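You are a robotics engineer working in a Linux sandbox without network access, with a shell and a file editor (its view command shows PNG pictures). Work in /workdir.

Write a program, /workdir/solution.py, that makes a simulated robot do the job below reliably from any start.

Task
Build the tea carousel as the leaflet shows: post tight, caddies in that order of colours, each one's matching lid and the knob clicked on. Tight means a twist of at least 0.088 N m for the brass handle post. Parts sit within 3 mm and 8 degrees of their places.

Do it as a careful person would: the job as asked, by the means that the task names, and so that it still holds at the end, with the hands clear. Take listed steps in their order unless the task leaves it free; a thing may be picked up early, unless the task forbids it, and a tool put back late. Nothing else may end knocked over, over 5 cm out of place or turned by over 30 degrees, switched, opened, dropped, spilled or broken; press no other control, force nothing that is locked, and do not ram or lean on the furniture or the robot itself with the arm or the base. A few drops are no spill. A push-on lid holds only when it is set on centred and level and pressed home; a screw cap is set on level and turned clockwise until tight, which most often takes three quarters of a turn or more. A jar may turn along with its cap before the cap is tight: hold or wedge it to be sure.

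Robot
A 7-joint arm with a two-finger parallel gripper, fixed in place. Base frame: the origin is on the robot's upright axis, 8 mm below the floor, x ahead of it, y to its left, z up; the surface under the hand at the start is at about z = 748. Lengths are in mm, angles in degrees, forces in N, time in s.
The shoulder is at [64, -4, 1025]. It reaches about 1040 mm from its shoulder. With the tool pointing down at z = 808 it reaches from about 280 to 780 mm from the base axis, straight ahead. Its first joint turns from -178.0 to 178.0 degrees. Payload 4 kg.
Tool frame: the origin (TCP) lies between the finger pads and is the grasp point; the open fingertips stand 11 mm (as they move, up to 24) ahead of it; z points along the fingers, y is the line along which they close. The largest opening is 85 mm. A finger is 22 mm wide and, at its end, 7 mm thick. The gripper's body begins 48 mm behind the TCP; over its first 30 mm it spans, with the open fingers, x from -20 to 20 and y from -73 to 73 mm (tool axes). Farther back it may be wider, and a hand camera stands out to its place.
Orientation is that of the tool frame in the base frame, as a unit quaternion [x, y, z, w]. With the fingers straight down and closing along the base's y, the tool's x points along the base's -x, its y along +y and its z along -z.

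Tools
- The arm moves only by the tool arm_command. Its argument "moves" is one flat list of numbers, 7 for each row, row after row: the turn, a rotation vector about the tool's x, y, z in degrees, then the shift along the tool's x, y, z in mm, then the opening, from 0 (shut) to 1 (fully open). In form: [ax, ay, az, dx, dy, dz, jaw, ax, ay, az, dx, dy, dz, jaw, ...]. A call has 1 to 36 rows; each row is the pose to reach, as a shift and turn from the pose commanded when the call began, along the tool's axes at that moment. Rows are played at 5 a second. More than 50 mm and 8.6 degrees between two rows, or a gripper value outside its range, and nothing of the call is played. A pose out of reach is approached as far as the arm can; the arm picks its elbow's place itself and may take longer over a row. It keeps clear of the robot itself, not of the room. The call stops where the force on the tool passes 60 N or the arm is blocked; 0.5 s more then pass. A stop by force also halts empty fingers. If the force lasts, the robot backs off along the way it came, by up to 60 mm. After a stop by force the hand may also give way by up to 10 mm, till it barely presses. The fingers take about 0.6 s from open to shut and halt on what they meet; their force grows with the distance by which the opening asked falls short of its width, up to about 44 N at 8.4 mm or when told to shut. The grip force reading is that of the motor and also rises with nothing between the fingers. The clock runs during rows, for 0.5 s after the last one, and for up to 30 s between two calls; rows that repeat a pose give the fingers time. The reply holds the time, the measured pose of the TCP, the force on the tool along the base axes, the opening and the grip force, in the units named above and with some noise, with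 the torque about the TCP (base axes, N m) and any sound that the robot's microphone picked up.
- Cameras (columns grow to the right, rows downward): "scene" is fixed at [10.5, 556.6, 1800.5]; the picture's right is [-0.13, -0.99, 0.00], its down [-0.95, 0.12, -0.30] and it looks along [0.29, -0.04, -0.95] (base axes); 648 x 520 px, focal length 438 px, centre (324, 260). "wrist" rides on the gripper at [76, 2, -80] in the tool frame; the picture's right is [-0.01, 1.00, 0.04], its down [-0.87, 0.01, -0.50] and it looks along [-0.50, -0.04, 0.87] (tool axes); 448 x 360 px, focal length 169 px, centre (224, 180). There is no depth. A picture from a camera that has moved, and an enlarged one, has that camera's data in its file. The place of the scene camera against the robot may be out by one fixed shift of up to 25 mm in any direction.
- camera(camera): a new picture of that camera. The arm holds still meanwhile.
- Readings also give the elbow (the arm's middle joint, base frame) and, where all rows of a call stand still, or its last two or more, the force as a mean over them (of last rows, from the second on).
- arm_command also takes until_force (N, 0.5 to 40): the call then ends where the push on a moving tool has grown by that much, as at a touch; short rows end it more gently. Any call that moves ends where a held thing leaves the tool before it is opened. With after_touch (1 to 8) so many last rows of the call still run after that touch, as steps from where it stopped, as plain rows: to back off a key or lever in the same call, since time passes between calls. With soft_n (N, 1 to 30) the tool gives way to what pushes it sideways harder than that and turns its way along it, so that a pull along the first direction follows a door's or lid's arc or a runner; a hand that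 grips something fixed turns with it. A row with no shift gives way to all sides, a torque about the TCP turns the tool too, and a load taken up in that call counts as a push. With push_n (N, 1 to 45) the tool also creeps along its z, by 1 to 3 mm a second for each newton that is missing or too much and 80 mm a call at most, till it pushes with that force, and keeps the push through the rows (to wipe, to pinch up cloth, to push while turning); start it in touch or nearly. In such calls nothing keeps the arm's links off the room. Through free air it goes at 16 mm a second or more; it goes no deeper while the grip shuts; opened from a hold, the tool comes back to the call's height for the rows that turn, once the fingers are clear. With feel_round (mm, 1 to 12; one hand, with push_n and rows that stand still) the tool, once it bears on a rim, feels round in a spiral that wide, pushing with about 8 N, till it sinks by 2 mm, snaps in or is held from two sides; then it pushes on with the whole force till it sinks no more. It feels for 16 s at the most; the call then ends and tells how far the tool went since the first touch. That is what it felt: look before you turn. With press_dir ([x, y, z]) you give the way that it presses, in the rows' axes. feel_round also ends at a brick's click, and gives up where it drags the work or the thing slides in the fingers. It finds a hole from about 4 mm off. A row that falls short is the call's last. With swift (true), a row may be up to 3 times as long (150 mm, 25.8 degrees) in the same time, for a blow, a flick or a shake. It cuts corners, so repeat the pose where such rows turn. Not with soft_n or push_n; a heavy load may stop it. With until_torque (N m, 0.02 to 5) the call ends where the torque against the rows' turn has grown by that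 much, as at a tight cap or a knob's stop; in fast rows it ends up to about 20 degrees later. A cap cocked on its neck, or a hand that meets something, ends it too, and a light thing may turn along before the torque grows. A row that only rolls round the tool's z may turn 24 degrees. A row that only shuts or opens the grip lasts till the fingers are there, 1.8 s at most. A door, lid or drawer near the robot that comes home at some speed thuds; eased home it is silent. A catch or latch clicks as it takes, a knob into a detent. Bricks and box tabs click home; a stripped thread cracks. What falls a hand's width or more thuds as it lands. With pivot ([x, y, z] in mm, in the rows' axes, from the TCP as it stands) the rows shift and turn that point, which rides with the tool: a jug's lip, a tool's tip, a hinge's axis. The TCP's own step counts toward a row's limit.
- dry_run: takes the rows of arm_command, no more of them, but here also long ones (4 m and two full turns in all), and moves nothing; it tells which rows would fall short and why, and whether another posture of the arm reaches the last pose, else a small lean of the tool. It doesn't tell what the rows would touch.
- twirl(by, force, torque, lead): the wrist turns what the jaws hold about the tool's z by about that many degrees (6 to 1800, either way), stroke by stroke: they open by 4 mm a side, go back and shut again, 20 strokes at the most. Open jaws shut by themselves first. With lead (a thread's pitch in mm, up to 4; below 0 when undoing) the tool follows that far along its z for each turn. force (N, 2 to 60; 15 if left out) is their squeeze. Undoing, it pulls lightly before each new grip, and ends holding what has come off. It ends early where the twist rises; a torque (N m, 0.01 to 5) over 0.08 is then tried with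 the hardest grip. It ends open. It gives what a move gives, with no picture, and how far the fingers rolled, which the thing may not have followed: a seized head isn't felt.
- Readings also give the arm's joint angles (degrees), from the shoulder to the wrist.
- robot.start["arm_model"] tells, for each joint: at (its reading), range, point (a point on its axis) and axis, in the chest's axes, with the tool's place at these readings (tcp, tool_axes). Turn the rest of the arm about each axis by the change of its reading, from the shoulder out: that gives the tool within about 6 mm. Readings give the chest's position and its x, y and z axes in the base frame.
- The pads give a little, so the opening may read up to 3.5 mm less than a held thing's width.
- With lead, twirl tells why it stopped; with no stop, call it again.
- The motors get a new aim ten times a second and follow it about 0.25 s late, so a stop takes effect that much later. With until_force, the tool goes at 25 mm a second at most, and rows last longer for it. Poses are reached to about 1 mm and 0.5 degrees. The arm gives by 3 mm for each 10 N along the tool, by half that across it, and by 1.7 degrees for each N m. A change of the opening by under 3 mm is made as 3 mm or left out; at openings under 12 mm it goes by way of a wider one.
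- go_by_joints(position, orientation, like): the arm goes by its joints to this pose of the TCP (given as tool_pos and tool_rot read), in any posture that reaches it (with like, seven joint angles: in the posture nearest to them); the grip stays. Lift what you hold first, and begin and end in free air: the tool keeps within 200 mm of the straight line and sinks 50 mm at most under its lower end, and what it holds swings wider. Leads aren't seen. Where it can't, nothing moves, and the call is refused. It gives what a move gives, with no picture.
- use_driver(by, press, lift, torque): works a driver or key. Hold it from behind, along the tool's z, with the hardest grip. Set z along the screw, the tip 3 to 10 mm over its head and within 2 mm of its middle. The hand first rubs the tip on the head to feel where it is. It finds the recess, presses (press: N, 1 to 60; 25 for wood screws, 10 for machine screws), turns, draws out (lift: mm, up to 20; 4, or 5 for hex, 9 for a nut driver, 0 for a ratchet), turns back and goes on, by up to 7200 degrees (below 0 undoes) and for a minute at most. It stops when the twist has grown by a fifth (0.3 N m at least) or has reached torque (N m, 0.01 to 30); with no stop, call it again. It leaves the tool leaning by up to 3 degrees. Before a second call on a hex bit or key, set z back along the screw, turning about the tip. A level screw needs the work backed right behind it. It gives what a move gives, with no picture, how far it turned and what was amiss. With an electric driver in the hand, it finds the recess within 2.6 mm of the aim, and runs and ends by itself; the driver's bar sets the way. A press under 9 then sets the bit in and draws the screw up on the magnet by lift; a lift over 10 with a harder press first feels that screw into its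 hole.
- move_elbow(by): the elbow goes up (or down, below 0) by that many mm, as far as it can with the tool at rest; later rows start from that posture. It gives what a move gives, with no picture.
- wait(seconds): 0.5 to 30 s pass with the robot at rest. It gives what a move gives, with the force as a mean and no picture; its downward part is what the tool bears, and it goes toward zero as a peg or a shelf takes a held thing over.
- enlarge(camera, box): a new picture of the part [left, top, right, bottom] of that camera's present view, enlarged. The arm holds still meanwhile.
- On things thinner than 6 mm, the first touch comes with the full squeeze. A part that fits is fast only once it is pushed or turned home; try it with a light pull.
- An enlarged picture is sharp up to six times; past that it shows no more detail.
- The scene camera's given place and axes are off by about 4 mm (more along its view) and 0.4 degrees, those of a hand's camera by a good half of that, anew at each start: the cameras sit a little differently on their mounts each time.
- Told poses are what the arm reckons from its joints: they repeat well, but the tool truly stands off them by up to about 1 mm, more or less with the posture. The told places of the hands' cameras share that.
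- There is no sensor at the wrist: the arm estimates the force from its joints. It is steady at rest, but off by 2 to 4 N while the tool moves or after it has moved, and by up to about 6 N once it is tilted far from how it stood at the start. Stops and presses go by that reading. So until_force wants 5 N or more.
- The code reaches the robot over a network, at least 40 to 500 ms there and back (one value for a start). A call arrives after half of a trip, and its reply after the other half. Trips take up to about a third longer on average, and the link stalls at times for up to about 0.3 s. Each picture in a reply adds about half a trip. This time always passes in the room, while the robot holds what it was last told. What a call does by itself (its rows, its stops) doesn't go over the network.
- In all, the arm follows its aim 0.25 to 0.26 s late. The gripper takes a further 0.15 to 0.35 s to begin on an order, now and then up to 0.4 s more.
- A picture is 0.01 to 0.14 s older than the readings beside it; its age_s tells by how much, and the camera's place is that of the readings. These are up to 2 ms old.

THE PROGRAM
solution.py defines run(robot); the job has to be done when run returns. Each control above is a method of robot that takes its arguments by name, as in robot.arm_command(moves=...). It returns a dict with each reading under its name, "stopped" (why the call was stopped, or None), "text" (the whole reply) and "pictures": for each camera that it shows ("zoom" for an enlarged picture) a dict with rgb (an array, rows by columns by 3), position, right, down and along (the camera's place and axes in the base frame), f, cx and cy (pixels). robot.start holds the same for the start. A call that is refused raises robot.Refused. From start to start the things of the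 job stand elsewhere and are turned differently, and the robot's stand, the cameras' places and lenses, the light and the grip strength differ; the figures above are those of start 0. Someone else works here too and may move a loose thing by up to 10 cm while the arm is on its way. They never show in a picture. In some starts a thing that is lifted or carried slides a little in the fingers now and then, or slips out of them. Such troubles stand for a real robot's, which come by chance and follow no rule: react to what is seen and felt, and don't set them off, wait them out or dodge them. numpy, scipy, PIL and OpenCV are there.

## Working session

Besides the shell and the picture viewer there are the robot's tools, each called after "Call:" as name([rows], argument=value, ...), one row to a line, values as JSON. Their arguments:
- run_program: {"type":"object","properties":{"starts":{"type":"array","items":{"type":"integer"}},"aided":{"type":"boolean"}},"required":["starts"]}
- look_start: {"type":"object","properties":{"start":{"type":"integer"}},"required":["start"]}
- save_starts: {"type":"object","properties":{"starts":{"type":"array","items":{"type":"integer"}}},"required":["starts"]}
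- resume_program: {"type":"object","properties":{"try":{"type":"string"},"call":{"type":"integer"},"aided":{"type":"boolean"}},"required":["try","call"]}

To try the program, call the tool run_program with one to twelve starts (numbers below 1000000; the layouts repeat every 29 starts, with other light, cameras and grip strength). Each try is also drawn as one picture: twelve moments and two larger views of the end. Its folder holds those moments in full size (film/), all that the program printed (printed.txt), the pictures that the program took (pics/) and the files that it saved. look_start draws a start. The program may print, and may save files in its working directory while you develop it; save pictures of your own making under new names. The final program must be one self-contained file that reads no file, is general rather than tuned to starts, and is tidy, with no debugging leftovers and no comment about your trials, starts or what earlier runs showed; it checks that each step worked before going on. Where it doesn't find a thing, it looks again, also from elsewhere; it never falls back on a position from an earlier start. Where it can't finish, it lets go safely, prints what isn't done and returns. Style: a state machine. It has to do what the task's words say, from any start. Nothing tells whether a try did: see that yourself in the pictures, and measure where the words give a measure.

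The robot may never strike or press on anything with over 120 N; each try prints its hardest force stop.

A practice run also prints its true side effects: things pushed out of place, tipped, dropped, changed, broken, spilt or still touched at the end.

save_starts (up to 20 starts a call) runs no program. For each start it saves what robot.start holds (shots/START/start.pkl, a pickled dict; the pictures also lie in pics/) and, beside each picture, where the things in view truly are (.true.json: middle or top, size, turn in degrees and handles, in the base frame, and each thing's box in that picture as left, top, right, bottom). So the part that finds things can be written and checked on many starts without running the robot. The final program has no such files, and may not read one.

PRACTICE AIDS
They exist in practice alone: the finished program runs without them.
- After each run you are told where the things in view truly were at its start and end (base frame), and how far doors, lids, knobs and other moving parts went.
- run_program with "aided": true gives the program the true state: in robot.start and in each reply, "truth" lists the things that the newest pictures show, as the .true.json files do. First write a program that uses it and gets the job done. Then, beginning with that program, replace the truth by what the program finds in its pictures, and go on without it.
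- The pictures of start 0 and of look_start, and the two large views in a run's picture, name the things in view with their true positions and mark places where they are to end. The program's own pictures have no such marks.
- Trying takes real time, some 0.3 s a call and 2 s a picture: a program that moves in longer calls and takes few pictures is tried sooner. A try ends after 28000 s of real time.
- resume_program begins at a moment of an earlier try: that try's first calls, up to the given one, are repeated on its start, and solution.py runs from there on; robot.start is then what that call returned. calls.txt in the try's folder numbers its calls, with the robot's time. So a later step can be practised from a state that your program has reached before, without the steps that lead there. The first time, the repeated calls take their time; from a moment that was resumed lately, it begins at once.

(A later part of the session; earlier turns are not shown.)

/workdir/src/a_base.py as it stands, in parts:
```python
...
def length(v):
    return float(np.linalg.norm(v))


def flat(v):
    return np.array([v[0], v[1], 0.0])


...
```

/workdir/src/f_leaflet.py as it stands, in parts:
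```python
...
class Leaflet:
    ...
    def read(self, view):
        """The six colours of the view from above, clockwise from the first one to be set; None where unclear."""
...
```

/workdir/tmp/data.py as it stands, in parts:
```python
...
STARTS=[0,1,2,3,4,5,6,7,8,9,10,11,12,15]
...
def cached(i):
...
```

```bash
cd /workdir && cat src/f_leaflet.py exp/dev.py exp/s1.py tmp/data.py tmp/lib.py tmp/t13.py; cat tmp/par tmp/lg tmp/pv.py
```

```text
# ---------------------------------------------------------------- the leaflet and other things on the bench

INKS = {"red": (0.64, 0.18, 0.18), "yellow": (0.85, 0.68, 0.17), "green": (0.20, 0.46, 0.27),
        "blue": (0.18, 0.31, 0.58), "white": (0.86, 0.85, 0.81), "black": (0.17, 0.17, 0.18),
        "wood": (0.29, 0.19, 0.15)}
DOT_CIRCLE = 23.5


@dataclass
class Leaflet:
    """The sheet on its stand. Its frame: x along the lower edge to the reader's right, y up the sheet."""
    pose: Pose
    width: float
    name = "leaflet"

    @property
    def height(self):
        return 0.72 * self.width

    def hull(self):
        return self.pose.outward([(x, y, 0) for x in (0, self.width) for y in (0, self.height)])

    def distance(self, points):
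        own = self.pose.inward(points)
        outside = np.maximum([0, -20, -150] - own, own - [self.width, self.height, 0])
        return np.linalg.norm(np.maximum(outside, 0), axis=-1) + np.minimum(outside.max(-1), 0)

    @classmethod
    def find(cls, view, middle, bearing):
        """Looks beyond middle, a place on the bench top, for the sheet's lower edge, and then for its slope."""
        def is_paper(points):
            colours = view.colours(points)
            return (colours.min(-1) > 0.6) & (colours.min(-1) > 0.82 * colours.max(-1))

        places = grid(middle, 560, 1.5)
        paper = cv2.morphologyEx(np.uint8(is_paper(places) & view.covers(places)), cv2.MORPH_CLOSE, np.ones((5, 5)))
        rims = [c[:, 0] for c in cv2.findContours(paper, cv2.RETR_EXTERNAL, cv2.CHAIN_APPROX_NONE)[0]
                if cv2.contourArea(c) > 12000]
        if not rims:
            return None
        rim = places[tuple(np.vstack(rims).T[::-1])]
        rim = rim[view.covers(rim, 12)] - middle
        lines = []
        for away in compass(bearing + np.arange(-75, 75, 0.5)):
            facing = rim[~is_paper(middle + rim - 5 * away) & (np.linalg.norm(rim, axis=1) < 400)]
            votes = np.convolve(np.histogram(facing @ away, np.arange(70, 380))[0], np.ones(3), "same")
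            lines.append((votes.max(), 70.5 + votes.argmax(), away))
        votes, offset, away = max(lines, key=lambda line: line[0])
        right = np.cross(away, UP)
        along = np.arange(-500.0, 500.0)
        strip = middle + away * (offset + 4) + along[:, None] * right
        runs, _ = ndimage.label(ndimage.binary_closing(ndimage.binary_opening(is_paper(strip), np.ones(9)), np.ones(70)))
        if votes < 80 or not runs.any():
            return None
        start, end = along[runs == np.bincount(runs)[1:].argmax() + 1][[0, -1]]

        def sloped(angle):
            rising = turn(right * angle) @ away
            axes = np.column_stack([right, rising, np.cross(right, rising)])
            return cls(Pose(middle + away * offset + right * start, axes), end - start)

        def side_contrast(sheet):
            sides = [(4, 1), (-4, -1), (sheet.width - 4, 1), (sheet.width + 4, -1)]
            return sum(sign * is_paper(sheet.pose.outward([(x, y, 0) for y in range(10, 220, 3)])).sum()
                       for x, sign in sides)

        slopes = np.arange(40.0, 90.0)
        contrast = ndimage.gaussian_filter1d([float(side_contrast(sloped(angle))) for angle in slopes], 2.0)
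        return sloped(slopes[contrast.argmax()])

    def read(self, view):
        """The six colours of the view from above, clockwise from the first one to be set; None where unclear."""
        x, y = np.meshgrid(np.arange(0.0, self.width), np.arange(0.0, self.height))
        points = self.pose.outward(np.dstack([x, y, np.zeros_like(x)]))
        colours, covered = view.colours(points), view.covers(points)
        if covered.sum() < 5000:
            return None
        colours /= np.percentile(colours[covered], 70, axis=0)
        inks = np.dstack([likeness(colours, [ink]) * covered for ink in INKS.values()]) ** 0.5
        inks = cv2.blur(inks * (inks == inks.max(2, keepdims=True)), (9, 9))
        offsets = np.round(DOT_CIRCLE * compass(120.0 - 60.0 * np.arange(6))[:, :2]).astype(int)
        dots = np.array([np.roll(inks[..., :6], -offset, (1, 0)) for offset in offsets])
        merit = dots.max(0).sum(2) + dots.max(3).sum(0) + 3 * inks[..., 6]
        row, column = np.unravel_index(merit.argmax(), merit.shape)
        matches = dots[:, row, column]
        places, paints = linear_sum_assignment(-matches)
        self.dbg=(row,column,matches[places,paints].round(2),inks[row,column,6].round(2),{list(INKS)[k]:colours[row+o[1],column+o[0]] for k,o in zip([*paints,6],[*offsets,(0,9)])})
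        if np.sort(matches[places, paints])[1] < 0.3:
            return None
        return [list(INKS)[paint] for paint in paints]


class Clutter:
    """Whatever else stands out from the wood in a view: taken as blocks, the larger the taller."""
    name = "clutter"
    STEP = 2.0

    def __init__(self, view, middle, explained):
        places = grid(middle, 620, self.STEP)
        self.corner = places[0, 0]
        hue, saturation, value = cv2.split(cv2.cvtColor(np.float32(view.colours(places)), cv2.COLOR_RGB2HSV))
        pale, dyed = (saturation < 0.14) & (value > 0.5), (saturation > 0.35) & (hue > 90) & (hue < 330) & (value > 0.2)
        known = ndimage.binary_dilation(silhouettes(view, explained, places), iterations=3)
        mask = ndimage.binary_opening((pale | dyed) & view.covers(places) & ~known, np.ones((2, 2)))
        blobs, _ = ndimage.label(ndimage.binary_fill_holes(ndimage.binary_closing(mask, iterations=2)))
        areas = np.bincount(blobs.ravel()) * self.STEP ** 2
        areas[0] = 0
        self.layers = [(ndimage.distance_transform_edt(areas[blobs] < least).astype(np.float32) * self.STEP, top)
                       for least, top in ((150, 25.0), (3000, 55.0)) if areas.max() >= least]

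    def distance(self, points):
        own = points - self.corner
        gaps = [np.hypot(sample(plan, own[..., :2] / self.STEP), np.maximum(own[..., 2] - top, 0))
                for plan, top in self.layers]
        return reduce(np.minimum, gaps, np.full(own.shape[:-1], 500.0))


import json, pickle, time, traceback
DEV_MODEL={'at': [46.62, 15.32, -1.07, 87.85, 0.19, 76.88, 132.27], 'range': [[-175.0, 175.0], [-126.0, 126.0], [-175.0, 175.0], [2.0, 145.0], [-175.0, 175.0], [-117.0, 117.0], [-175.0, 175.0]], 'point': [[60.0, 0.0, -128.4], [63.9, -3.7, 0.0], [106.7, 32.3, 202.9], [140.2, 77.0, 405.8], [272.0, 231.5, 358.4], [341.2, 307.9, 334.2], [340.8, 308.1, 166.8]], 'axis': [[0.0, 0.0, 1.0], [-0.7269, 0.6868, 0.0], [-0.1815, -0.1921, -0.9645], [-0.7391, 0.6735, 0.005], [-0.655, -0.7205, 0.2278], [-0.7397, 0.673, 0.0018], [0.0019, -0.0006, 1.0]], 'slides': [False, False, False, False, False, False, False], 'tcp': [340.5, 308.2, 24.7], 'tool_axes': [[-1.0, 0.0005, 0.0019], [0.0005, 1.0, 0.0006], [-0.0019, 0.0006, -1.0]]}
class Spy:
    """dev only: logs every call"""
    def __init__(s, robot):
        s.r=robot; s.start=robot.start; s.Refused=robot.Refused; s.n=0; s.log=open('log.txt','w'); s.last=robot.start; s.meta={}
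        s.start.setdefault('arm_model',DEV_MODEL); s.truth={}; s.note(s.start)
    def note(s,r):
        for t in r.get('truth',[]) or []: s.truth[t['name']]=t
    def say(s,*a):
        print('#',*a,file=s.log,flush=True)
    def __getattr__(s,name):
        f=getattr(s.r,name)
        def g(**k):
            try: r=f(**k)
            except s.Refused as e:
                s.n+=1; print(s.n,name,'REFUSED',e,file=s.log,flush=True); raise
            s.n+=1; s.note(r)
            kk={a:(len(b)//7 if a=='moves' else (np.round(b,2).tolist() if not isinstance(b,(str,bool)) else b)) for a,b in k.items()}
            if 'tool_pos' in r:
                s.last=r
                extra=[l for l in r['text'].split('\n') if l.split(':')[0] not in ('t','tool_pos','tool_rot','force','mean force','moment','gripper_width','gripper_force','joint angles','elbow','chest position','chest axes',"joints allow a turn about the tool's z of")]
                print(s.n,name[:5],kk,'t',r['t'],'p',r['tool_pos'],'F',r.get('mean force',r['force']),'M',r['moment'],'w',r['gripper_width'],r['gripper_force'],'q',[round(q) for q in r['joint angles']],extra or '',file=s.log,flush=True)
            elif r['pictures']:
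                s.meta[s.n]=dict(cam=k['camera'],pos=s.last['tool_pos'],rot=s.last['tool_rot'],w=s.last['gripper_width'],truth=r.get('truth'))
                json.dump(s.meta,open('meta.json','w'))
                print(s.n,name,kk,file=s.log,flush=True)
            else: print(s.n,name,kk,r['text'],file=s.log,flush=True)
            return r
        return g
def tiles(robot,cam):
    p=robot.camera(camera=cam)['pictures'][cam]; h,w=p['rgb'].shape[:2]
    for j in range(3):
        for i in range(3): robot.enlarge(camera=cam,box=[i*w/3,j*h/3,(i+1)*w/3,(j+1)*h/3])
def run(robot):
    robot=Spy(robot); a=Arm(robot); eye=HandCamera(a); t0=time.time()
    v=View.of(robot.start['pictures']['scene']); c=v.ground(v.centre,748); b=a.bearing(c)
    side=max((-90,90),key=lambda s:length(flat(a.shoulder+compass(b+s)*260-v.pose.p)))
    def at(az,r,z,rel): return Pose(flat(a.shoulder)+compass(az)*r+UP*z,attitude(az+rel))
    b0=a.bearing(a.pose.p)
    a.move(*[at(z,280,1100,90) for z in np.linspace(b0,b+side,4)[1:]])
    tiles(robot,'scene')
    T=robot.truth; f=T['marble carousel foot']; s=f['size'][0]/140
    foot=Part('foot',Pose(np.array([*f['centre'][:2],f['foot_top_z'][0]]),np.eye(3)),s); fb=a.bearing(foot.pose.p); z=foot.pose.p[2]
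    a.move(at(b+side/2,300,1100,90))
    for d in ((35,-2,-32) if side>0 else (-32,-2,35)):
        a.move(at(fb+d,470,z+270,90)); 
        tiles(robot,'wrist')
    for rel,lean,d,off in ((90,0,360,.45),(90,30,240,.15),(0,15,420,0),(0,0,190,0),(-90,0,360,-.45),(-90,30,240,-.15)):
        R=attitude(fb+rel,np.cross(compass(fb+rel),UP)*lean)
        g=a.within_reach(Pose(foot.on_axis(30)-R@(eye.told.p+d*unit([-.27,off,1])),R)); robot.say(round(a.strain(g),1),(g.p-foot.pose.p)@compass(fb))
        a.move(g); eye.picture(foot.hull(),12)
    out=compass(fb)
    g=a.within_reach(Pose(foot.pose.p+out*20+UP*230,attitude(fb,np.cross(out,UP)*35))); robot.say(a.strain(g))
    if a.strain(g)<9: a.move(g); tiles(robot,'wrist')
exec(open('/workdir/tmp/lib.py').read())
STARTS=[0,1,2,3,4,5,6,7,8,9,10,11,12,15]
class FakeArm(Arm):
    def __init__(s): s.shoulder=np.array([60,0,1025.]); s.upper=420.8; s.fore=314.3; s.hand=310
def short(n):
    w=n.split()
    return (w[0]+' '+w[-1]) if w[-1] in('lid','caddy') else w[-1]
class D:
    def __init__(s,i):
        s.i=i; P=s.P=load_run(('012' if i in(1,15) else '013')+f'_start{i}/../'+('012' if i in(1,15) else '013')+f'_start{i}/.')
        s.T={}
        for t in json.load(open(f'/workdir/shots/{i}/pics/000_scene.true.json'))['things']: s.T[short(t['name'])]=t
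        for p in P:
            for n,t in p['truth'].items(): s.T[short(n)]=t
        s.size=(s.T['turntable']['size'][0]+s.T['foot']['size'][0])/324
        e=s.eye=HandCamera.__new__(HandCamera); e.plain=View.of(P[0]); tool=P[0]['tool']
        e.told=Pose(tool.inward(e.plain.pose.p),tool.R.T@e.plain.pose.R); e.error=np.zeros(6); e.arm=FakeArm()
        f=s.T['foot']; s.foot=Part('foot',Pose(np.array([*f['centre'][:2],(f['foot_top_z'][0]+f['foot_top_z'][1]+f['centre'][2])/3-43*s.size]),np.eye(3)),s.size)
        if os.path.exists(f'/workdir/tmp/cal{i}.pkl'): e.error,s.cp,s.cs=pickle.load(open(f'/workdir/tmp/cal{i}.pkl','rb'))
    def hand(s,p):
        v=View.of(p); v.pose=s.eye.place(p['tool']); v.blinds=(HandShadow(p['tool'],p['w'],1.5),); return v
    def mos(s,k): return stitch(s.P[k],s.P[k+1:k+10],3)
    def scene(s): return View.of(s.mos(1))
    def over(s,k): return s.hand(s.mos([11,21,31,47][k]))
    def shots(s): return s.P[41:47]
np.set_printoptions(linewidth=200,suppress=True)
def cached(i):
    f=f'/workdir/tmp/d{i}.pkl'
    if not os.path.exists(f):
        d=D(i); m=[d.mos(k) for k in (1,11,21,31,47) if k<len(d.P)]
        for x in m: x['rgb']=np.clip(x['rgb']+.5,0,255).astype('u1')
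        v=View.of(m[0]); foot=Part('foot',Pose(d.cp,np.eye(3)),d.cs)
        g=max((fit(foot.at(foot.pose.shifted([a,b,0])),[v],(8,8,20),.3) for a in(-15,0,15) for b in (-15,0,15)),key=lambda p:p.quality); g=fit(g,[v],(3,3,12),.3)
        print(i,'scene shift',(foot.pose.p-g.pose.p).round(1),round(g.quality,2))
        m[0]['position']=m[0]['position']+foot.pose.p-g.pose.p
        pickle.dump((d.T,foot,m,[None]+[d.eye.place(x['tool']) for x in m[1:]]),open(f,'wb'))
    T,foot,m,ps=pickle.load(open(f,'rb'))
    def view(k):
        v=View.of(m[k])
        if k: v.pose=ps[k]; v.blinds=(HandShadow(m[k]['tool'],m[k]['w'],1.5),)
        return v
    return T,foot,view
def setup(i,k=0):
    T,foot,view=cached(i); v=view(k)
    if len(foot.skin(v)): v.white=np.percentile(sample(v.rgb,v.project(foot.skin(v))),65,axis=0)
    known=[Part(a,Pose(p,R),s,c) for a,p,R,s,c in pickle.load(open(f'/workdir/tmp/k{i}.pkl','rb'))]
    return T,foot,v,known
import glob,json,os,sys,pickle
for f in sorted(glob.glob('/workdir/src/*.py')): exec(compile(open(f).read(),f,'exec'))
from PIL import Image
def load_pic(f):
    d=json.load(open(f[:-4]+'.json')); d={k:np.array(v) if isinstance(v,list) else v for k,v in d.items()}
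    d['rgb']=np.array(Image.open(f).convert('RGB')); d['file']=f; return d
def load_run(d):
    d=f'/workdir/runs/{d}' if os.path.isdir(f'/workdir/runs/{d}') else sorted(glob.glob(f'/workdir/runs/{d}*'))[0]
    meta=json.load(open(d+'/meta.json')); fs=[f for f in sorted(glob.glob(d+'/pics/*.png'),key=lambda f:int(os.path.basename(f).split('_')[0])) if not os.path.basename(f).startswith('000')]
    out=[]
    for (n,m),f in zip(meta.items(),fs[-len(meta):]):
        p=load_pic(f); p.update(n=int(n),cam=m['cam'],tool=Pose(np.array(m['pos']),Rotation.from_quat(m['rot']).as_matrix()),w=m['w'],truth={t['name']:t for t in m['truth'] or []}); out.append(p)
    return out
def montage(ims,cols,out):
    w=max(i.shape[1] for i in ims);h=max(i.shape[0] for i in ims)
    m=np.zeros((h*((len(ims)+cols-1)//cols),w*cols,3),np.uint8)
    for k,i in enumerate(ims): m[(k//cols)*h:(k//cols)*h+i.shape[0],(k%cols)*w:(k%cols)*w+i.shape[1]]=i if i.ndim==3 else i[...,None]
    Image.fromarray(m).save('/workdir/tmp/'+out)
def draw(view,parts,others=(),k=2,crop=None,names=False,spacing=1.5):
    im=cv2.resize(np.clip(view.rgb,0,255).astype('u1'),None,fx=k,fy=k,interpolation=cv2.INTER_CUBIC if k>=1 else cv2.INTER_AREA)
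    for p in parts:
        pts,_=p.outline(view,[o for o in others if o is not p],max(spacing,3*view.pixel_size(p.middle)/k))
        for u in (view.project(pts)+.5)*k-.5:
            x,y=np.round(u).astype(int); im[y:y+1+(k>=2),x:x+1+(k>=2)]=(255,0,255) if p.colour!='red' else (0,255,255)
        if names:
            u=(view.project(p.middle)*k).astype(int); cv2.putText(im,f'{p.name} {p.quality:.2f}',(int(u[0])-40,int(u[1])),0,.4,(0,255,0))
    return im
def upright(kind,c,s,colour=''):
    return Part(kind,Pose(np.array(c,float)-UP*SHAPES[kind].height*s/2,np.eye(3)),s,colour)
exec(open('/workdir/tmp/data.py').read())
import time
def near(T,p):
    n=min(T,key=lambda n:length(np.array(T[n]['centre'])-p.middle)); d=length(np.array(T[n]['centre'])-p.middle); return n,d
for i in map(int,sys.argv[1:]):
    T,foot,view=cached(i); v=view(0); v.white=np.percentile(sample(v.rgb,v.project(foot.skin(v))),65,axis=0)
    known=[foot]; t=time.time(); L=Leaflet.find(v,foot.pose.p-UP*9,azimuth(foot.pose.p-[60,0,0])); S=Search(v,foot.pose.p-UP*4,520,[replace(L,pose=L.pose.shifted(L.pose.R[:,1]*50))]); print(''.join(c[-1] for c in L.read(v)),L.dbg[2].min(),end=' '); print(i,end=':')
    for kind,tilt,n in(('turntable',[0],1),('caddy',[0],6),('lid',[0],6),('bearing',[0],1),('knob',[0],1),('post',[95],1),('caddy',[20],1.5),('caddy',[90],1.5),('caddy',[55],1.5)):
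        t=time.time(); paints=[MATERIALS[kind]] if n==1 else [c for k,c in PAINTS.items() if k+' '+kind not in [q.name for q in known]]
        if not paints: continue
        G=S.guesses(postures(Part(kind,foot.pose,foot.size),tilt),paints,known)[:int(n+1)]; o=[]
        for g in G:
            f=fit(g,[v],(3,3,4),1 if kind=='turntable' else 7,3); nm,d=near(T,f); ok=nm.endswith(kind) and d<12
            if f.name=='black lid' and d>25 and g.quality>.6: ok=True; nm=f.name
            o.append(f"{'' if ok else '!'}{g.quality*100:.0f}"+(f"/{f.quality*100:.0f}/t{f.tilt:.0f}" if tilt[0] else '')+('' if ok or d>25 else '@'+nm.replace(' ','_')))
            if ok and not any(overlap(f,k) for k in known): known.append(replace(f,colour=nm.split()[0] if ' ' in nm else ''))
        print(' ',kind[:4],f'{time.time()-t:.0f}s',*o,end=' |')
    print(flush=True); pickle.dump([(k.kind,k.pose.p,k.pose.R,k.size,k.colour) for k in known],open(f'/workdir/tmp/k{i}.pkl','wb'))
#!/bin/bash
export OMP_NUM_THREADS=1 OPENBLAS_NUM_THREADS=1; cd /workdir; (python3 $1 0 1 2 3 4 5 6 > tmp/o1 2>&1 & python3 $1 7 8 9 10 11 12 15 > tmp/o2 2>&1; wait); cat tmp/o1 tmp/o2
#!/bin/bash
# usage: lg [run-prefix]  : compact log
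d=$(ls -d /workdir/runs/$1* | tail -1)
grep -v ' enlarge \| camera ' $d/log.txt | sed -e "s/ arm_c {'moves': / m/" -e "s/'//g" -e 's/, /,/g' -e 's/  */ /g'
exec(open('/workdir/tmp/lib.py').read())
# usage: pv.py run cols [call numbers | -N for last N]
P=load_run(sys.argv[1]); ns=[int(a) for a in sys.argv[3:]]
P=[p for p in P if p['cam']=='wrist'][ns[0]:] if ns[0]<0 else [p for p in P if p['n'] in ns]
ims=[]
for p in P:
    im=p['rgb'].copy(); cv2.putText(im,str(p['n']),(4,16),0,.6,(0,255,0),2); ims.append(im)
montage(ims,int(sys.argv[2]),'a.png')
```

View /workdir/start0/pics/000_scene.png

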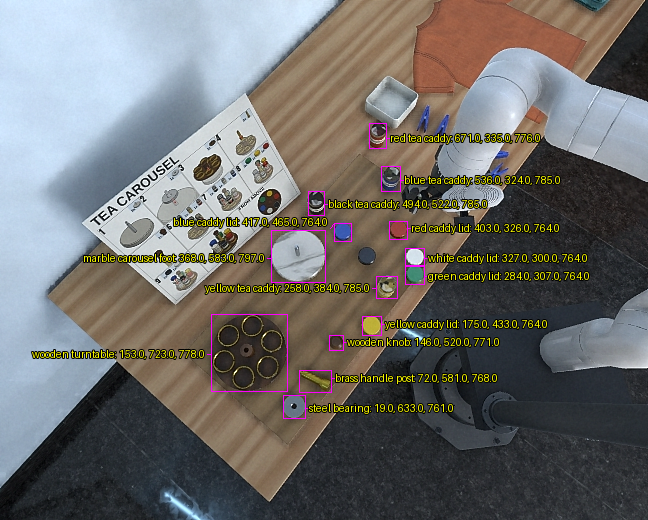

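View /workdir/tmp/m6.png

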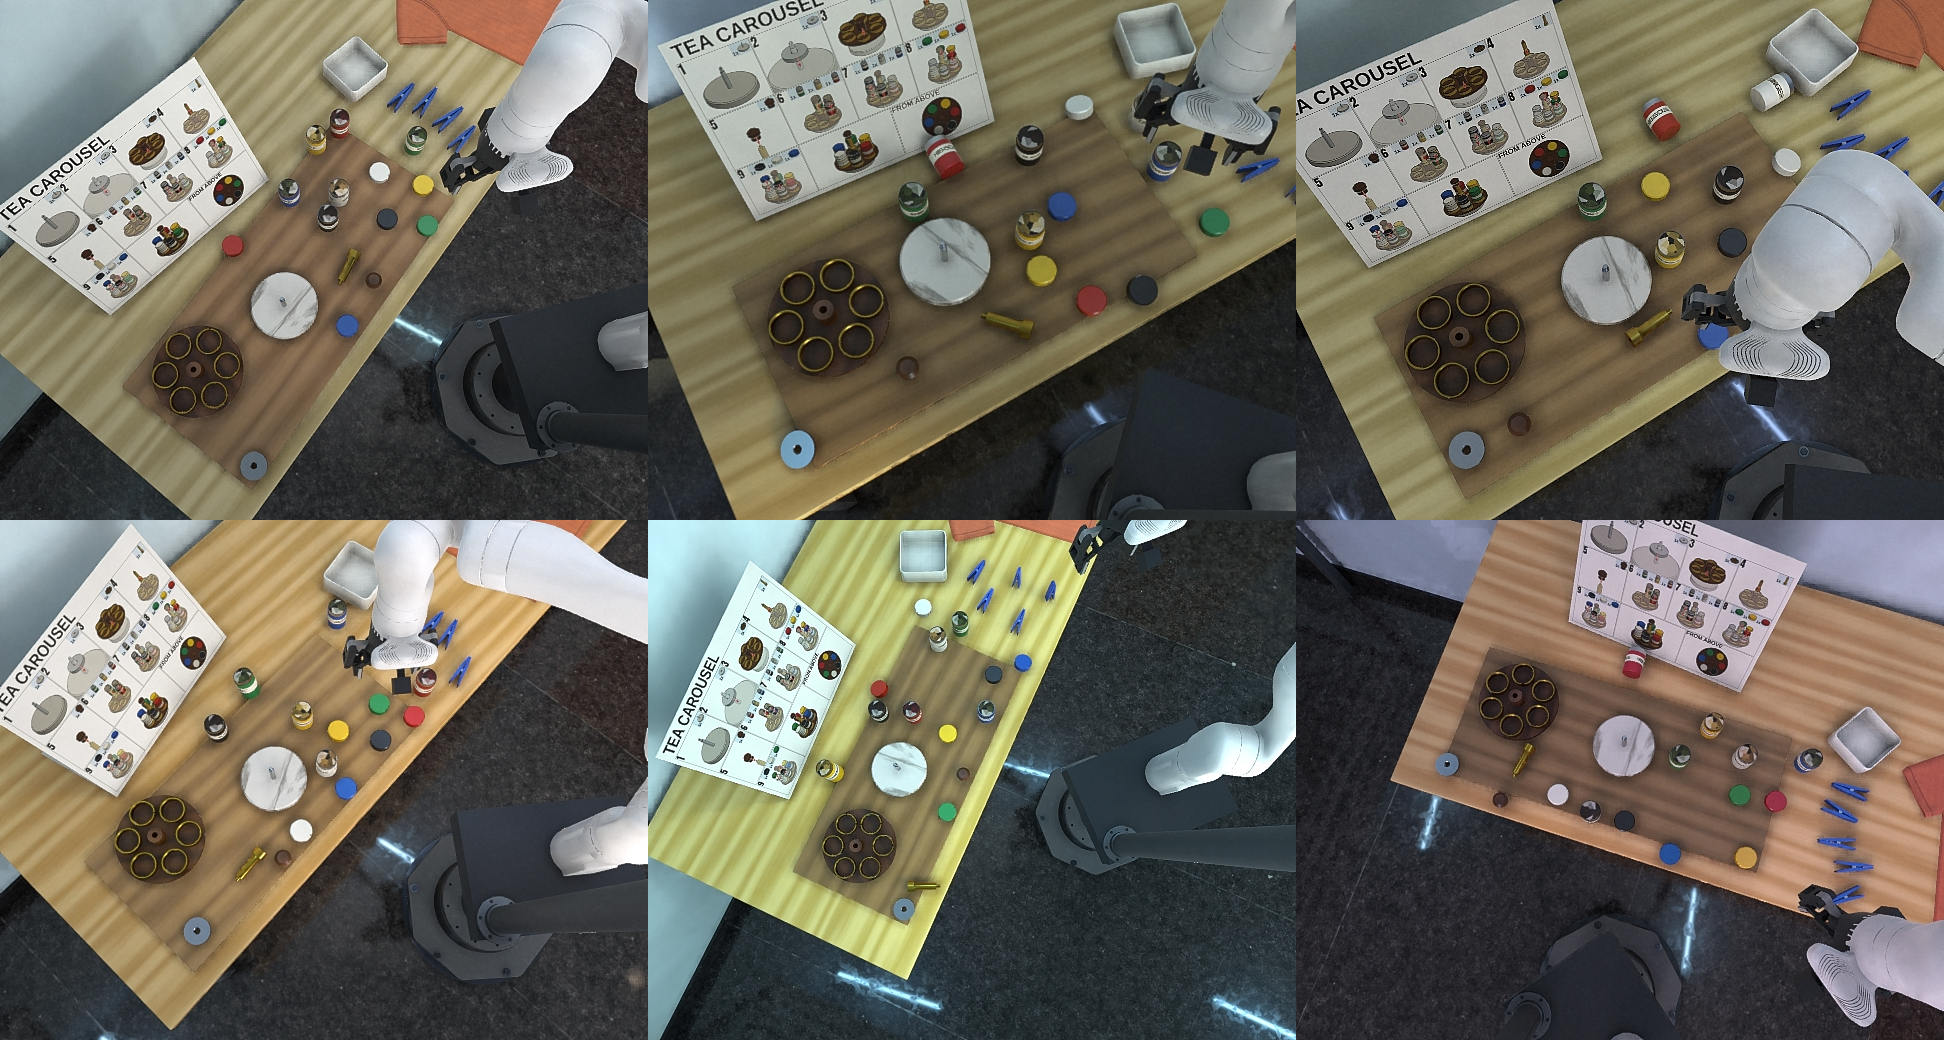

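```bash
cd /workdir && cat exp/h.py exp/e7.py; cat shots/0/pics/000_scene.true.json | head -c 1800; ls runs/010_start0 runs/010_start0/film
```

```text
class X:
    def __init__(s,robot):
        s.robot=Spy(robot); s.arm=Arm(s.robot); s.arm.jaw=s.arm.width; s.eye=HandCamera(s.arm); s.s=.942; s.say=s.robot.say
        s.eye.error=np.r_[0.7,-3.67,-3.87,s.eye.told.R@[0.13,0.98,-0.81]]
    def part(s,kind,xy,z=756.5): return Part(kind,Pose(np.array([*xy,z],float),np.eye(3)),s.s)
    def go(s,g,z=930):
        a=s.arm; a.move(a.pose.at_height(max(z,a.pose.p[2])),g.at_height(max(z,g.p[2])),g); a.move(g)
    def see(s,p,shift=2.5,lean=1,spin=0,others=(),m=8):
        q=fit(p,[s.eye.picture(p.hull(),m)],shift,lean,spin,others); s.say('see',q.name,q.pose.p.round(2),'tilt',round(q.tilt,2),'az',round(azimuth(q.pose.R[:,0]),1),'q',round(q.quality,2),'moved',(q.middle-p.middle).round(1)); return q
    def pick(s,p,R,h,d,depth,z=900,**k):
        a=s.arm; G=lambda p:Pose(p.on_axis(h)-R[:,2]*(fingertip(d*s.s)-depth),R)
        a.jaw=d*s.s+12; s.go(G(p).shifted(-R[:,2]*45),z); p=s.see(p,**k)
        a.move(G(p).shifted(-R[:,2]*25)); a.move(G(p),until_force=10); a.move(G(p)); a.set_jaw(0)
        s.rel=Pose(a.pose.inward(p.pose.p),a.pose.R.T@p.pose.R); s.h=p
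        a.move(a.pose.raised(30),shift=15); a.stay(); return s.inhand()
    def held(s): a=s.arm.pose; return s.h.at(Pose(a.outward(s.rel.p),a.R@s.rel.R))
    def inhand(s):
        p=s.see(s.held(),1.5,2); a=s.arm.pose; s.rel=Pose(a.inward(p.pose.p),a.R.T@p.pose.R); s.say('rel',s.rel.p.round(2),s.rel.R[:,2].round(3)); return p
    def tool(s,pt,R):
        R=turn(swing(R@s.rel.R[:,2],UP))@R; return Pose(pt-R@s.rel.p,R)
    def tr(s,*names):
        s.robot.camera(camera='scene')
        for n,t in s.robot.truth.items():
            if any(k in n for k in names): s.say('truth',t)
def run(robot):
    x=X(robot); a=x.arm; s=x.s; T=x.robot.truth
    a.move(a.pose.raised(55))
    tt=x.part('turntable',(369,584),782.5); tt=tt.at(tt.pose.turned(UP*120,tt.pose.p)); b=a.bearing(tt.pose.p)
    post=x.part('post',(369,584),825.5)
    p=x.part('knob',(146,520)); x.pick(p,attitude(a.bearing(p.pose.p)-60),20,34,10,z=940)
    R=attitude(b-60); x.go(x.tool(post.on_axis(80)+UP*15,R),950); h=x.inhand(); post=x.see(post,others=[h],lean=.3)
    a.move(x.tool(post.on_axis(80)+UP*3,R)); a.move(x.tool(post.on_axis(80)-UP*12,R),until_force=6,shift=2); x.inhand()
    a.stay(8,push_n=25); x.inhand(); x.tr('knob')
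    a.move(a.pose.raised(a.force[2]*.3)); a.stay(); a.move(a.pose.raised(3),until_force=5); a.stay(); x.inhand(); a.set_jaw(45); a.move(a.pose.raised(30)); x.tr('knob')
    knob=x.part('knob',(369,584),890)
    p=x.part('caddy',(482,267)); x.pick(p,attitude(a.bearing(p.pose.p)),42,44,8,z=960)
    ring=lambda az: min((tt.pose.outward((o+UP*8)*s) for o in compass(np.arange(6)*60.)*62),key=lambda q:abs(wrap(azimuth(q-tt.pose.p)-az)))
    c=ring(b-130); az=azimuth(c-tt.pose.p); R=attitude(az)
    x.go(x.tool(c+UP*40,R),900); h=x.inhand(); tt=x.see(tt,others=[h,post,knob],spin=2,lean=.5); c=ring(az)
    a.move(x.tool(c+UP*17,R)); a.move(x.tool(c-UP*2,R),until_force=6,shift=4); x.inhand(); a.move(a.pose.raised(1.5))
    for k in range(4):
        a.move(a.pose.turned(UP*10,tt.pose.p),spin=4); x.say([(n[:6],T[n]['yaw']) for n in T if any(k in n for k in('post','turnt'))])
    cad=x.inhand(); a.set_jaw(48); a.move(a.pose.raised(50)); x.tr('green tea','turnt','post'); az+=40
    p=x.part('lid',(284,307)); x.pick(p,attitude(-9),7,46,5,z=900)
    R=attitude(az); x.go(x.tool(cad.on_axis(60)+UP*25,R),900); h=x.inhand(); cad=x.see(cad,others=[h,tt,post])
    a.move(x.tool(cad.on_axis(60)+UP*3,R)); a.move(x.tool(cad.on_axis(60)-UP*13,R),until_force=6,shift=2); x.inhand()
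    a.stay(8,push_n=15); x.inhand(); a.stay(8,push_n=30); x.inhand(); x.tr('green')
    a.move(a.pose.raised(a.force[2]*.3)); a.stay(); a.move(a.pose.raised(4),until_force=5); a.stay(); h=x.inhand(); x.see(cad,others=[h,tt,post]); x.tr('green'); a.move(a.pose.raised(-5),until_force=5)
    a.set_jaw(50); a.move(a.pose.raised(40)); x.tr('green'); x.see(h)
{"time_s": 0.0, "things": [{"name": "marble carousel foot", "centre": [368.0, 583.0, 797.0], "size": [132.0, 132.0, 81.0], "yaw": -176.0, "tilt": 0, "foot_top_z": [757.0, 838.0], "box": [271, 230, 325, 282]}, {"name": "steel bearing", "centre": [19.0, 633.0, 761.0], "size": [49.0, 49.0, 8.0], "yaw": 129.0, "tilt": 0, "foot_top_z": [757.0, 764.0], "box": [283, 395, 305, 418]}, {"name": "wooden turntable", "centre": [153.0, 723.0, 778.0], "size": [173.0, 173.0, 41.0], "yaw": 165.0, "tilt": 0, "foot_top_z": [757.0, 798.0], "box": [211, 314, 287, 391]}, {"name": "red tea caddy", "centre": [671.0, 335.0, 776.0], "size": [41.0, 41.0, 57.0], "yaw": -25.0, "tilt": 0, "foot_top_z": [748.0, 805.0], "box": [369, 123, 386, 148]}, {"name": "yellow tea caddy", "centre": [258.0, 384.0, 785.0], "size": [41.0, 41.0, 57.0], "yaw": 28.0, "tilt": 0, "foot_top_z": [757.0, 813.0], "box": [376, 276, 397, 298]}, {"name": "green tea caddy", "centre": [482.0, 267.0, 785.0], "size": [41.0, 41.0, 57.0], "yaw": 81.0, "tilt": 0, "foot_top_z": [757.0, 813.0]}, {"name": "blue tea caddy", "centre": [536.0, 324.0, 785.0], "size": [41.0, 41.0, 57.0], "yaw": -169.0, "tilt": 0, "foot_top_z": [757.0, 813.0], "box": [381, 166, 400, 191]}, {"name": "white tea caddy", "centre": [445.0, 149.0, 776.0], "size": [41.0, 41.0, 57.0], "yaw": -165.0, "tilt": 0, "foot_top_z": [748.0, 805.0]}, {"name": "black tea caddy", "centre": [494.0, 522.0, 785.0], "size": [41.0, 41.0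, 57.0], "yaw": 54.0, "tilt": 0, "foot_top_z": [757.0, 813.0], "box": [308, 191, 324, 215]}, {"name": "brass handle post", "centre": [72.0, 581.0, 768.0], "size": [26.0, 26.0, 75.0], "yaw": 57.0, "tilt": 95, "foot_top_z": [751.0, 784.0], "box": [299, 370, 331, 392]}, {"name": "wooden knob", "centre": [146.0, 520.0, 771.0], "size": [32.0, 32.0, 29.0], "runs/010_start0:
calls.txt
film
film.png
log.txt
meta.json
pics
printed.txt
solution.py

runs/010_start0/film:
00_264s.png
01_279s.png
02_295s.png
03_296s.png
04_304s.png
05_324s.png
06_342s.png
07_361s.png
08_374s.png
09_380s.png
10_385s.png
11_386s.png
```

```bash
cd /workdir
cat > tmp/t16.py <<'EOF'
exec(open('/workdir/tmp/data.py').read())
for i in STARTS:
    T,foot,view=cached(i)
    d={n:length(flat(np.array(t['centre'])-[60,0,0])) for n,t in T.items()}
    f=lambda k:[round(v) for n,v in d.items() if n.endswith(k)]
    print(i,round(foot.size,3),*[f'{k} {f(k)[0] if f(k) else 0}' for k in('foot','bearing','turntable','post','knob')],'cad',min(f('caddy')),max(f('caddy')),'lid',min(f('lid')),max(f('lid')),[(n,t['tilt'],round(d[n])) for n,t in T.items() if t['tilt']>3 and (n!='post' or t['tilt']!=95)],'low:',[n for n,t in T.items() if t['tilt']<4 and t['foot_top_z'][0]<T['foot']['foot_top_z'][0]-5 and 'caddy' not in n])
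EOF
python3 tmp/t16.py; cat exp/e5.py | head -30; tmp/lg 009 | cut -c1-170 | head -40
```

```text
0 0.944 foot 659 bearing 634 turntable 729 post 581 knob 527 cad 413 697 lid 380 586 [] low: []
1 1.058 foot 539 bearing 690 turntable 702 post 562 knob 453 cad 339 661 lid 371 458 [('white caddy', 16, 661), ('post', 84, 562)] low: ['bearing', 'red lid']
2 0.942 foot 680 bearing 711 turntable 764 post 547 knob 654 cad 448 652 lid 396 515 [('post', 93, 547)] low: []
3 0.957 foot 646 bearing 770 turntable 797 post 601 knob 635 cad 393 770 lid 399 572 [('green caddy', 55, 770)] low: ['green lid', 'white lid']
4 1.033 foot 662 bearing 735 turntable 748 post 547 knob 581 cad 435 612 lid 335 622 [('post', 104, 547), ('red lid', 12, 622)] low: ['blue lid', 'white lid']
5 0.93 foot 646 bearing 659 turntable 718 post 562 knob 471 cad 492 697 lid 380 516 [] low: ['white lid']
6 0.937 foot 659 bearing 739 turntable 819 post 552 knob 495 cad 572 729 lid 437 787 [] low: []
7 0.992 foot 573 bearing 673 turntable 686 post 442 knob 543 cad 503 692 lid 365 653 [('bearing', 15, 673), ('red caddy', 90, 692), ('white lid', 21, 653)] low: ['green lid']
8 1.014 foot 630 bearing 702 turntable 765 post 531 knob 635 cad 493 790 lid 438 694 [('red caddy', 90, 790), ('white caddy', 90, 766), ('white lid', 18, 638)] low: []
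9 0.954 foot 612 bearing 747 turntable 817 post 639 knob 572 cad 451 754 lid 415 540 [('green caddy', 17, 744)] low: []
10 0.938 foot 646 bearing 705 turntable 756 post 640 knob 492 cad 460 808 lid 442 733 [('yellow caddy', 16, 808), ('post', 97, 640), ('blue lid', 13, 442), ('red lid', 19, 732)] low: ['white lid']
11 0.951 foot 617 bearing 692 turntable 756 post 624 knob 564 cad 477 806 lid 399 587 [('red caddy', 90, 806), ('blue lid', 14, 399)] low: ['knob']
12 1.028 foot 578 bearing 627 turntable 704 post 470 knob 539 cad 381 648 lid 385 536 [('black caddy', 13, 381)] low: []
15 1.082 foot 704 bearing 715 turntable 811 post 549 knob 673 cad 505 745 lid 465 708 [('black caddy', 15, 538)] low: ['white lid']
def run(robot):
    x=X(robot); a=x.arm; s=x.s; T=x.robot.truth
    x.tr('post')
    def roll(by,step,**k):
        n=int(np.ceil(abs(by)/step)); return a.call('arm_command',moves=[v for i in list(range(1,n+1)) for v in (0,0,by*i/n,0,0,0,a.jaw/85)],**k)
    def rep(tag): x.say(tag,'Mz',a.reading['moment'][2],'Fz',a.force[2],'head',round(heading_and_lean(a.pose.R)[0],1),[(n[:6],T[n]['yaw']) for n in T if any(k in n for k in('post','foot','turnt'))])
    roll(-30,15); rep('back')
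    for i in range(3): roll(10,5); rep('free')
    for k in range(2):
        roll(-280,23); rep('back'); a.set_jaw(0); rep('shut')
        for i in range(9 if k==0 else 20):
            roll(30 if k==0 else 10,10 if k==0 else 5); rep('turn')
            if abs(wrap(T['marble carousel foot']['yaw']+176))>25: break
        a.set_jaw(30)
        if abs(wrap(T['marble carousel foot']['yaw']+176))>25: break
    for i in range(3): roll(10,5); rep('free')
    x.tr('post','foot')
# truth {name: brass handle post,centre: [369.0,584.0,863.0],size: [26.0,26.0,75.0],yaw: 55.0,tilt: 0,foot_top_z: [826.0,901.0]}
3 m10} t 270.2 p [368.6,583.3,885.3] F [0.0,-0.3,-0.3] M [-0.04,0.02,-0.17] w 29.6 0.1 q [44,68,-65,45,56,88,98] 
4 m1} t 271.1 p [368.8,583.2,884.9] F [-0.1,-0.8,-0.6] M [0.2,0.04,-0.13] w 29.6 0.0 q [44,68,-65,45,56,88,95] 
5 m1} t 272.1 p [369.4,583.1,884.8] F [-0.2,-0.6,-0.3] M [0.11,0.03,-0.06] w 29.6 0.0 q [44,67,-64,45,55,88,91] 
6 m1} t 273.0 p [369.4,582.9,884.4] F [-0.4,-1.0,-0.6] M [0.14,-0.01,0.07] w 29.6 0.0 q [44,67,-63,45,54,87,87] 
7 m1} t 274.0 p [369.1,582.9,884.4] F [0.1,-0.6,0.3] M [0.29,-0.05,0.06] w 29.6 0.0 q [44,67,-63,46,54,87,83] 
8 m1} t 274.9 p [369.3,583.1,884.3] F [0.4,-0.5,0.6] M [0.13,-0.21,0.05] w 29.6 0.1 q [45,67,-62,45,53,88,79] 
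9 m1} t 275.8 p [369.1,582.9,884.7] F [0.0,0.2,0.2] M [0.09,-0.09,0.19] w 29.6 0.0 q [44,66,-62,46,52,87,75] 
10 m1} t 276.8 p [369.4,582.9,885.1] F [-0.5,-0.2,-0.5] M [0.17,-0.09,0.3] w 29.6 0.1 q [45,66,-61,45,52,87,72] 
11 m1} t 277.7 p [369.2,583.1,884.9] F [-1.1,-0.9,-1.0] M [0.36,-0.12,0.18] w 30.0 0.0 q [45,66,-60,45,51,87,68] 
12 m1} t 278.7 p [369.1,583.2,884.8] F [-0.7,-1.4,-0.2] M [0.28,-0.17,0.07] w 30.0 0.1 q [45,66,-59,45,51,86,64] 
13 m1} t 279.7 p [369.1,583.2,884.6] F [-0.3,-1.0,-0.2] M [0.17,-0.13,0.02] w 30.0 0.2 q [45,66,-59,45,50,86,60] 
14 m1} t 280.6 p [369.3,583.0,884.3] F [-0.1,-1.1,0.6] M [0.17,-0.06,0.06] w 30.0 0.0 q [45,65,-58,45,50,86,56] 
15 m1} t 282.3 p [369.1,583.1,883.3] F [0.5,-1.0,-0.1] M [0.31,0.07,0.13] w 29.6 0.1 q [45,66,-59,46,51,86,52] 
16 m1} t 283.2 p [369.0,583.0,884.2] F [0.3,-0.7,-0.1] M [0.31,0.1,0.14] w 29.6 0.0 q [45,65,-58,46,50,86,48] 
17 m1} t 284.2 p [368.2,583.0,884.2] F [0.5,0.1,-0.1] M [0.19,0.04,-0.01] w 29.6 0.1 q [45,65,-58,46,49,86,44] 
# free Mz 0.105 [-0.13,-0.06,0.07,0.06,0.05,0.19,0.3,0.18,0.07,0.02,0.06,0.13,0.14,-0.01] Fz -0.1 z 884.2 head 126.4 [(wooden,120.0),(brass ,55.0)] -65.0
18 m3} t 286.1 p [368.5,583.0,884.2] F [0.97,0.05,-0.05] M [0.21,0.08,0.05] w 20.0 43.5 q [45,65,-58,46,49,86,44] 
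19 m1} t 287.1 p [368.0,583.0,884.2] F [0.7,-0.7,0.1] M [0.28,0.01,0.16] w 20.0 43.7 q [45,65,-57,46,49,85,41] 
20 m1} t 288.0 p [369.4,583.3,884.1] F [-0.4,-0.6,-0.1] M [0.01,-0.1,0.05] w 20.0 43.4 q [46,65,-56,45,48,85,37] 
21 m1} t 289.7 p [368.9,583.1,884.1] F [-1.3,2.1,-0.2] M [-0.07,-0.17,0.08] w 20.0 44.1 q [46,65,-55,46,47,85,33] 
22 m1} t 291.4 p [369.4,582.7,884.4] F [1.8,-0.7,0.1] M [0.15,-0.37,0.07] w 20.0 44.1 q [45,64,-55,46,47,84,29] 
23 m1} t 293.1 p [368.7,583.2,884.1] F [-2.9,0.3,-0.2] M [-0.13,-0.33,0.17] w 20.0 43.3 q [46,64,-54,46,46,84,26] 
24 m1} t 294.0 p [370.8,582.1,884.4] F [0.4,-1.3,-0.9] M [-0.12,-0.16,0.18] w 20.0 43.7 q [46,64,-53,46,45,84,22] 
25 m1} t 294.9 p [369.1,582.9,884.2] F [1.2,-1.0,-0.1] M [0.11,0.2,0.21] w 20.0 43.8 q [46,64,-52,45,45,84,18] 
26 m1} t 296.6 p [369.2,582.8,884.2] F [3.1,-1.4,-1.0] M [0.03,-0.12,0.05] w 20.0 43.7 q [46,64,-52,45,44,84,14] 
27 m1} t 298.3 p [367.7,583.7,884.1] F [-0.2,-0.6,-0.7] M [0.25,0.16,0.17] w 20.0 43.8 q [46,64,-53,45,45,84,10] 
28 m1} t 299.5 p [369.5,582.2,884.1] F [1.7,-0.1,-0.4] M [0.06,-0.02,0.27] w 20.0 43.8 q [46,64,-52,46,44,84,6] 
29 m1} t 300.5 p [368.4,582.9,884.3] F [0.2,0.5,-0.4] M [0.15,0.0,0.22] w 20.0 43.9 q [46,64,-52,46,44,84,2] 
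30 m1} t 301.4 p [368.9,582.8,884.3] F [0.7,-1.1,0.0] M [0.32,0.06,0.2] w 20.0 43.8 q [47,64,-50,45,43,84,-2] 
31 m1} t 302.3 p [369.2,582.8,884.4] F [0.4,-0.7,-0.3] M [0.16,-0.02,0.25] w 20.0 44.0 q [47,63,-50,45,42,84,-5] 
32 m1} t 303.2 p [369.1,582.8,884.4] F [-0.2,-0.8,0.0] M [0.01,-0.04,0.28] w 20.0 44.0 q [47,63,-49,46,42,83,-9] 
# drag Mz 0.179 [0.16,0.05,0.08,0.07,0.17,0.18,0.21,0.05,0.17,0.27,0.22,0.2,0.25,0.28] Fz -0.3 z 884.4 head 70.7 [(wooden,65.0),(brass ,0.0)] -65.0
33 m4,push_n: 10} t 304.8 p [369.1,582.8,884.4] F [-1.3,-3.2,8.31] M [-0.11,0.05,0.27] w 20.0 43.2 q [47,63,-49,46,42,83,-9] 
34 m1} t 305.8 p [369.2,584.4,884.2] F [-0.5,-1.5,9.5] M [0.08,-0.23,0.28] w 20.0 43.6 q [47,63,-48,46,41,82,-13] 
35 m1} t 306.7 p [369.5,584.9,884.1] F [0.1,0.4,9.2] M [0.25,-0.26,0.33] w 20.0 43.4 q [47,63,-48,46,40,82,-16] 
36 m1} t 307.6 p [369.3,584.1,884.1] F [1.6,0.0,8.1] M [0.2,-0.05,0.45] w 20.0 44.0 q [47,62,-47,46,40,82,-20] 
37 m1} t 308.6 p [369.4,584.5,884.1] F [-0.1,-0.4,7.8] M [-0.11,-0.18,0.3] w 20.0 44.2 q [47,62,-46,46,39,82,-24] 
38 m1} t 309.5 p [369.6,584.2,884.1] F [0.1,-0.9,8.1] M [-0.09,-0.07,0.2] w 20.0 43.8 q [48,62,-45,46,38,82,-27] 
39 m1} t 310.4 p [369.2,584.4,884.1] F [1.2,1.6,7.7] M [-0.21,0.03,0.33] w 20.0 43.9 q [48,62,-44,46,38,82,-31] 
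```

```bash
cd /workdir && cat exp/e4.py | tail -16; tmp/lg 010 | grep -n -B3 -A3 'snap' | cut -c1-200; tmp/lg 006 | grep -E 'until|see' | cut -c1-260 | head -24
```

```text
def run(robot):
    x=X(robot); a=x.arm; s=x.s
    foot=x.part('foot',(368,585),757.5); b=a.bearing(foot.pose.p)
    p=x.part('post',(150,660.5)); x.pick(p,attitude(a.bearing(p.pose.p)-60),52,20,17,z=920)
    R=attitude(b-60); x.go(x.tool(foot.on_axis(86)+UP*12,R),900); h=x.inhand()
    tt=x.part('turntable',(368.5,585),782.5); tt=x.see(tt.at(tt.pose.turned(UP*145,tt.pose.p)),others=[h],spin=3)
    x.eye.picture(foot.on_axis(86),30)
    top=tt.pose.p+UP*60*s
    a.move(x.tool(top+UP*3,R)); a.move(x.tool(top-UP*14,R),until_force=6,shift=2); x.inhand(); x.eye.picture(foot.on_axis(86),30)
    for k in range(3):
        r=a.call('twirl',by=1500,force=30,torque=0.11,lead=1.25); x.tr('post','foot','turnt'); x.eye.picture(foot.on_axis(86),30)
        if r['stopped']: break
19-18 m10,until_force: 6} t 292.1 p [369.4,582.7,925.1] F [0.4,-1.0,2.2] M [0.44,0.25,0.08] w 32.0 43.8 q [53,58,-31,41,25,85,-70] ["stopped in row 10: the force on the tool changed by as much as was 
20-# see knob [367.87 583.72 892.64] tilt 0.19 az -18.1 q 0.71 moved [ 0. -0. 0.]
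21-# rel [-1.43 -0.49 32.47] [-0.001 -0.015 -1. ]
22:20 m8,push_n: 25} t 294.8 p [369.5,583.5,923.3] F [-1.71,-6.36,19.53] M [0.07,0.34,0.1] w 32.0 43.7 q [53,57,-30,42,25,84,-70] [heard: snap]
23-# see knob [368.08 584.45 891.03] tilt 0.24 az -18.2 q 0.68 moved [-0. -0.1 0.2]
24-# rel [-1.46 -0.23 32.28] [ 0. -0.027 -1. ]
25-# truth {name: wooden knob,centre: [369.0,584.0,906.0],size: [32.0,32.0,29.0],yaw: 64.0,tilt: 0,foot_top_z: [892.0,921.0]}
--
91-74 m8,push_n: 15} t 370.5 p [425.1,565.2,860.8] F [0.07,-2.14,12.48] M [0.14,0.14,-0.03] w 43.2 43.9 q [50,61,-22,42,20,78,-86] 
92-# see lid [425.28 566.29 837.15] tilt 1.2 az -11.2 q 0.6 moved [ 0. -0. 0.1]
93-# rel [-0.15 -0.76 23.66] [ 0.016 -0.004 -1. ]
94:76 m8,push_n: 30} t 373.2 p [426.2,566.8,851.8] F [-1.54,-3.91,23.86] M [0.18,0.09,-0.03] w 43.2 42.5 q [50,62,-22,43,20,76,-86] [heard: snap]
95-# see lid [427.18 568.53 828.64] tilt 3.27 az -11.1 q 0.18 moved [0.2 0.6 0.5]
96-# rel [ 0.31 -1.48 23.2 ] [-0.048 0.009 -0.999]
97-# truth {name: green caddy lid,centre: [427.0,567.0,844.0],size: [43.0,43.0,15.0],yaw: 46.0,tilt: 2,foot_top_z: [835.0,852.0]}
# see bearing [ 18.09 631.66 756.63] tilt 0.33 az 0.0 q 0.7 moved [-0.9 -1.4 0.1]
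6 m1,until_force: 10} t 8.2 p [17.9,631.3,777.9] F [0.7,0.1,0.5] M [-0.14,0.03,0.31] w 61.2 0.1 q [93,59,-1,61,1,60,59] 
# see bearing [ 17.81 631.1 785.72] tilt 0.37 az 0.0 q 0.67 moved [ 0.2 -1.1 -0.3]
# see bearing [368.56 583.59 867.88] tilt 0.43 az -31.0 q 0.67 moved [ 0. -0.1 -0. ]
# see foot [367.31 583.87 757.97] tilt 0.07 az 0.0 q 0.47 moved [-0.7 0.9 1.5]
# see bearing [366.52 583.5 839.74] tilt 0.16 az -31.0 q 0.69 moved [-0. 0. 0.1]
19 m2,until_force: 6} t 26.5 p [368.2,585.1,799.0] F [-0.8,-2.0,4.5] M [0.3,0.13,0.2] w 48.8 43.4 q [64,62,4,50,-4,68,62] 
# see bearing [367.85 584.38 775.28] tilt 0.6 az -31.2 q 0.59 moved [-0. 0.1 0. ]
# see foot [367.61 585.09 758.36] tilt 0.13 az 0.0 q 0.54 moved [0.2 1.2 0.4]
# see turntable [152.08 723.5 756.58] tilt 0.73 az 166.1 q 0.58 moved [-0.1 1.4 0.1]
29 m1,until_force: 10} t 37.4 p [151.5,719.4,799.6] F [-0.1,-0.1,-0.1] M [0.09,-0.22,0.0] w 40.4 0.1 q [88,60,12,57,-14,49,8] 
# see turntable [151.35 723.37 786.8 ] tilt 0.95 az 166.1 q 0.58 moved [-0.8 -0.4 -0.5]
# see turntable [367.05 585.85 849.03] tilt 0.1 az 145.4 q 0.58 moved [ 0. -0. -0.]
39 m2,until_force: 8} t 53.4 p [367.6,582.5,825.8] F [-0.3,-0.6,-1.5] M [0.06,-0.27,0.33] w 28.0 43.7 q [70,50,16,75,-18,43,12] 
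# see turntable [368.56 585.71 782.58] tilt 0.62 az 145.4 q 0.56 moved [ 0. -0. 0.]
# see turntable [368.79 584.64 781.93] tilt 0.63 az 145.1 q 0.61 moved [ 1.1 -0.4 -0.9]
# see post [ 52.28 547.39 768.51] tilt 95.66 az -35.4 q 0.53 moved [-0. -0.5 -2.7]
49 m1,until_force: 10} t 64.4 p [69.4,574.7,782.5] F [-0.3,-0.9,0.4] M [0.09,0.1,0.04] w 29.6 0.0 q [98,52,17,77,-17,53,-20] 
# see post [ 51.32 548.75 800. ] tilt 96.33 az -36.8 q 0.56 moved [-0.4 1.2 1.3]
56 m1,until_force: 6} t 76.6 p [175.4,674.3,783.0] F [-0.1,0.4,3.5] M [0.03,0.0,0.1] w 21.2 43.7 q [75,68,-19,42,18,72,130] 
# see post [199.16 699.91 771.31] tilt 96.35 az 123.7 q 0.08 moved [-2.3 6.2 1.1]
63 m1,until_force: 10} t 91.4 p [150.0,661.9,781.2] F [-0.2,-3.2,-0.9] M [0.48,-0.02,0.23] w 28.8 0.4 q [107,57,14,88,66,30,-121] 
# see post [197.95 701.44 799.49] tilt 95.51 az 125.5 q 0.16 moved [-0.5 0.8 -1.2]
# see post [150.66 660.69 769.56] tilt 1.07 az -60.0 q 0.11 moved [0.3 0.1 0.3]
```

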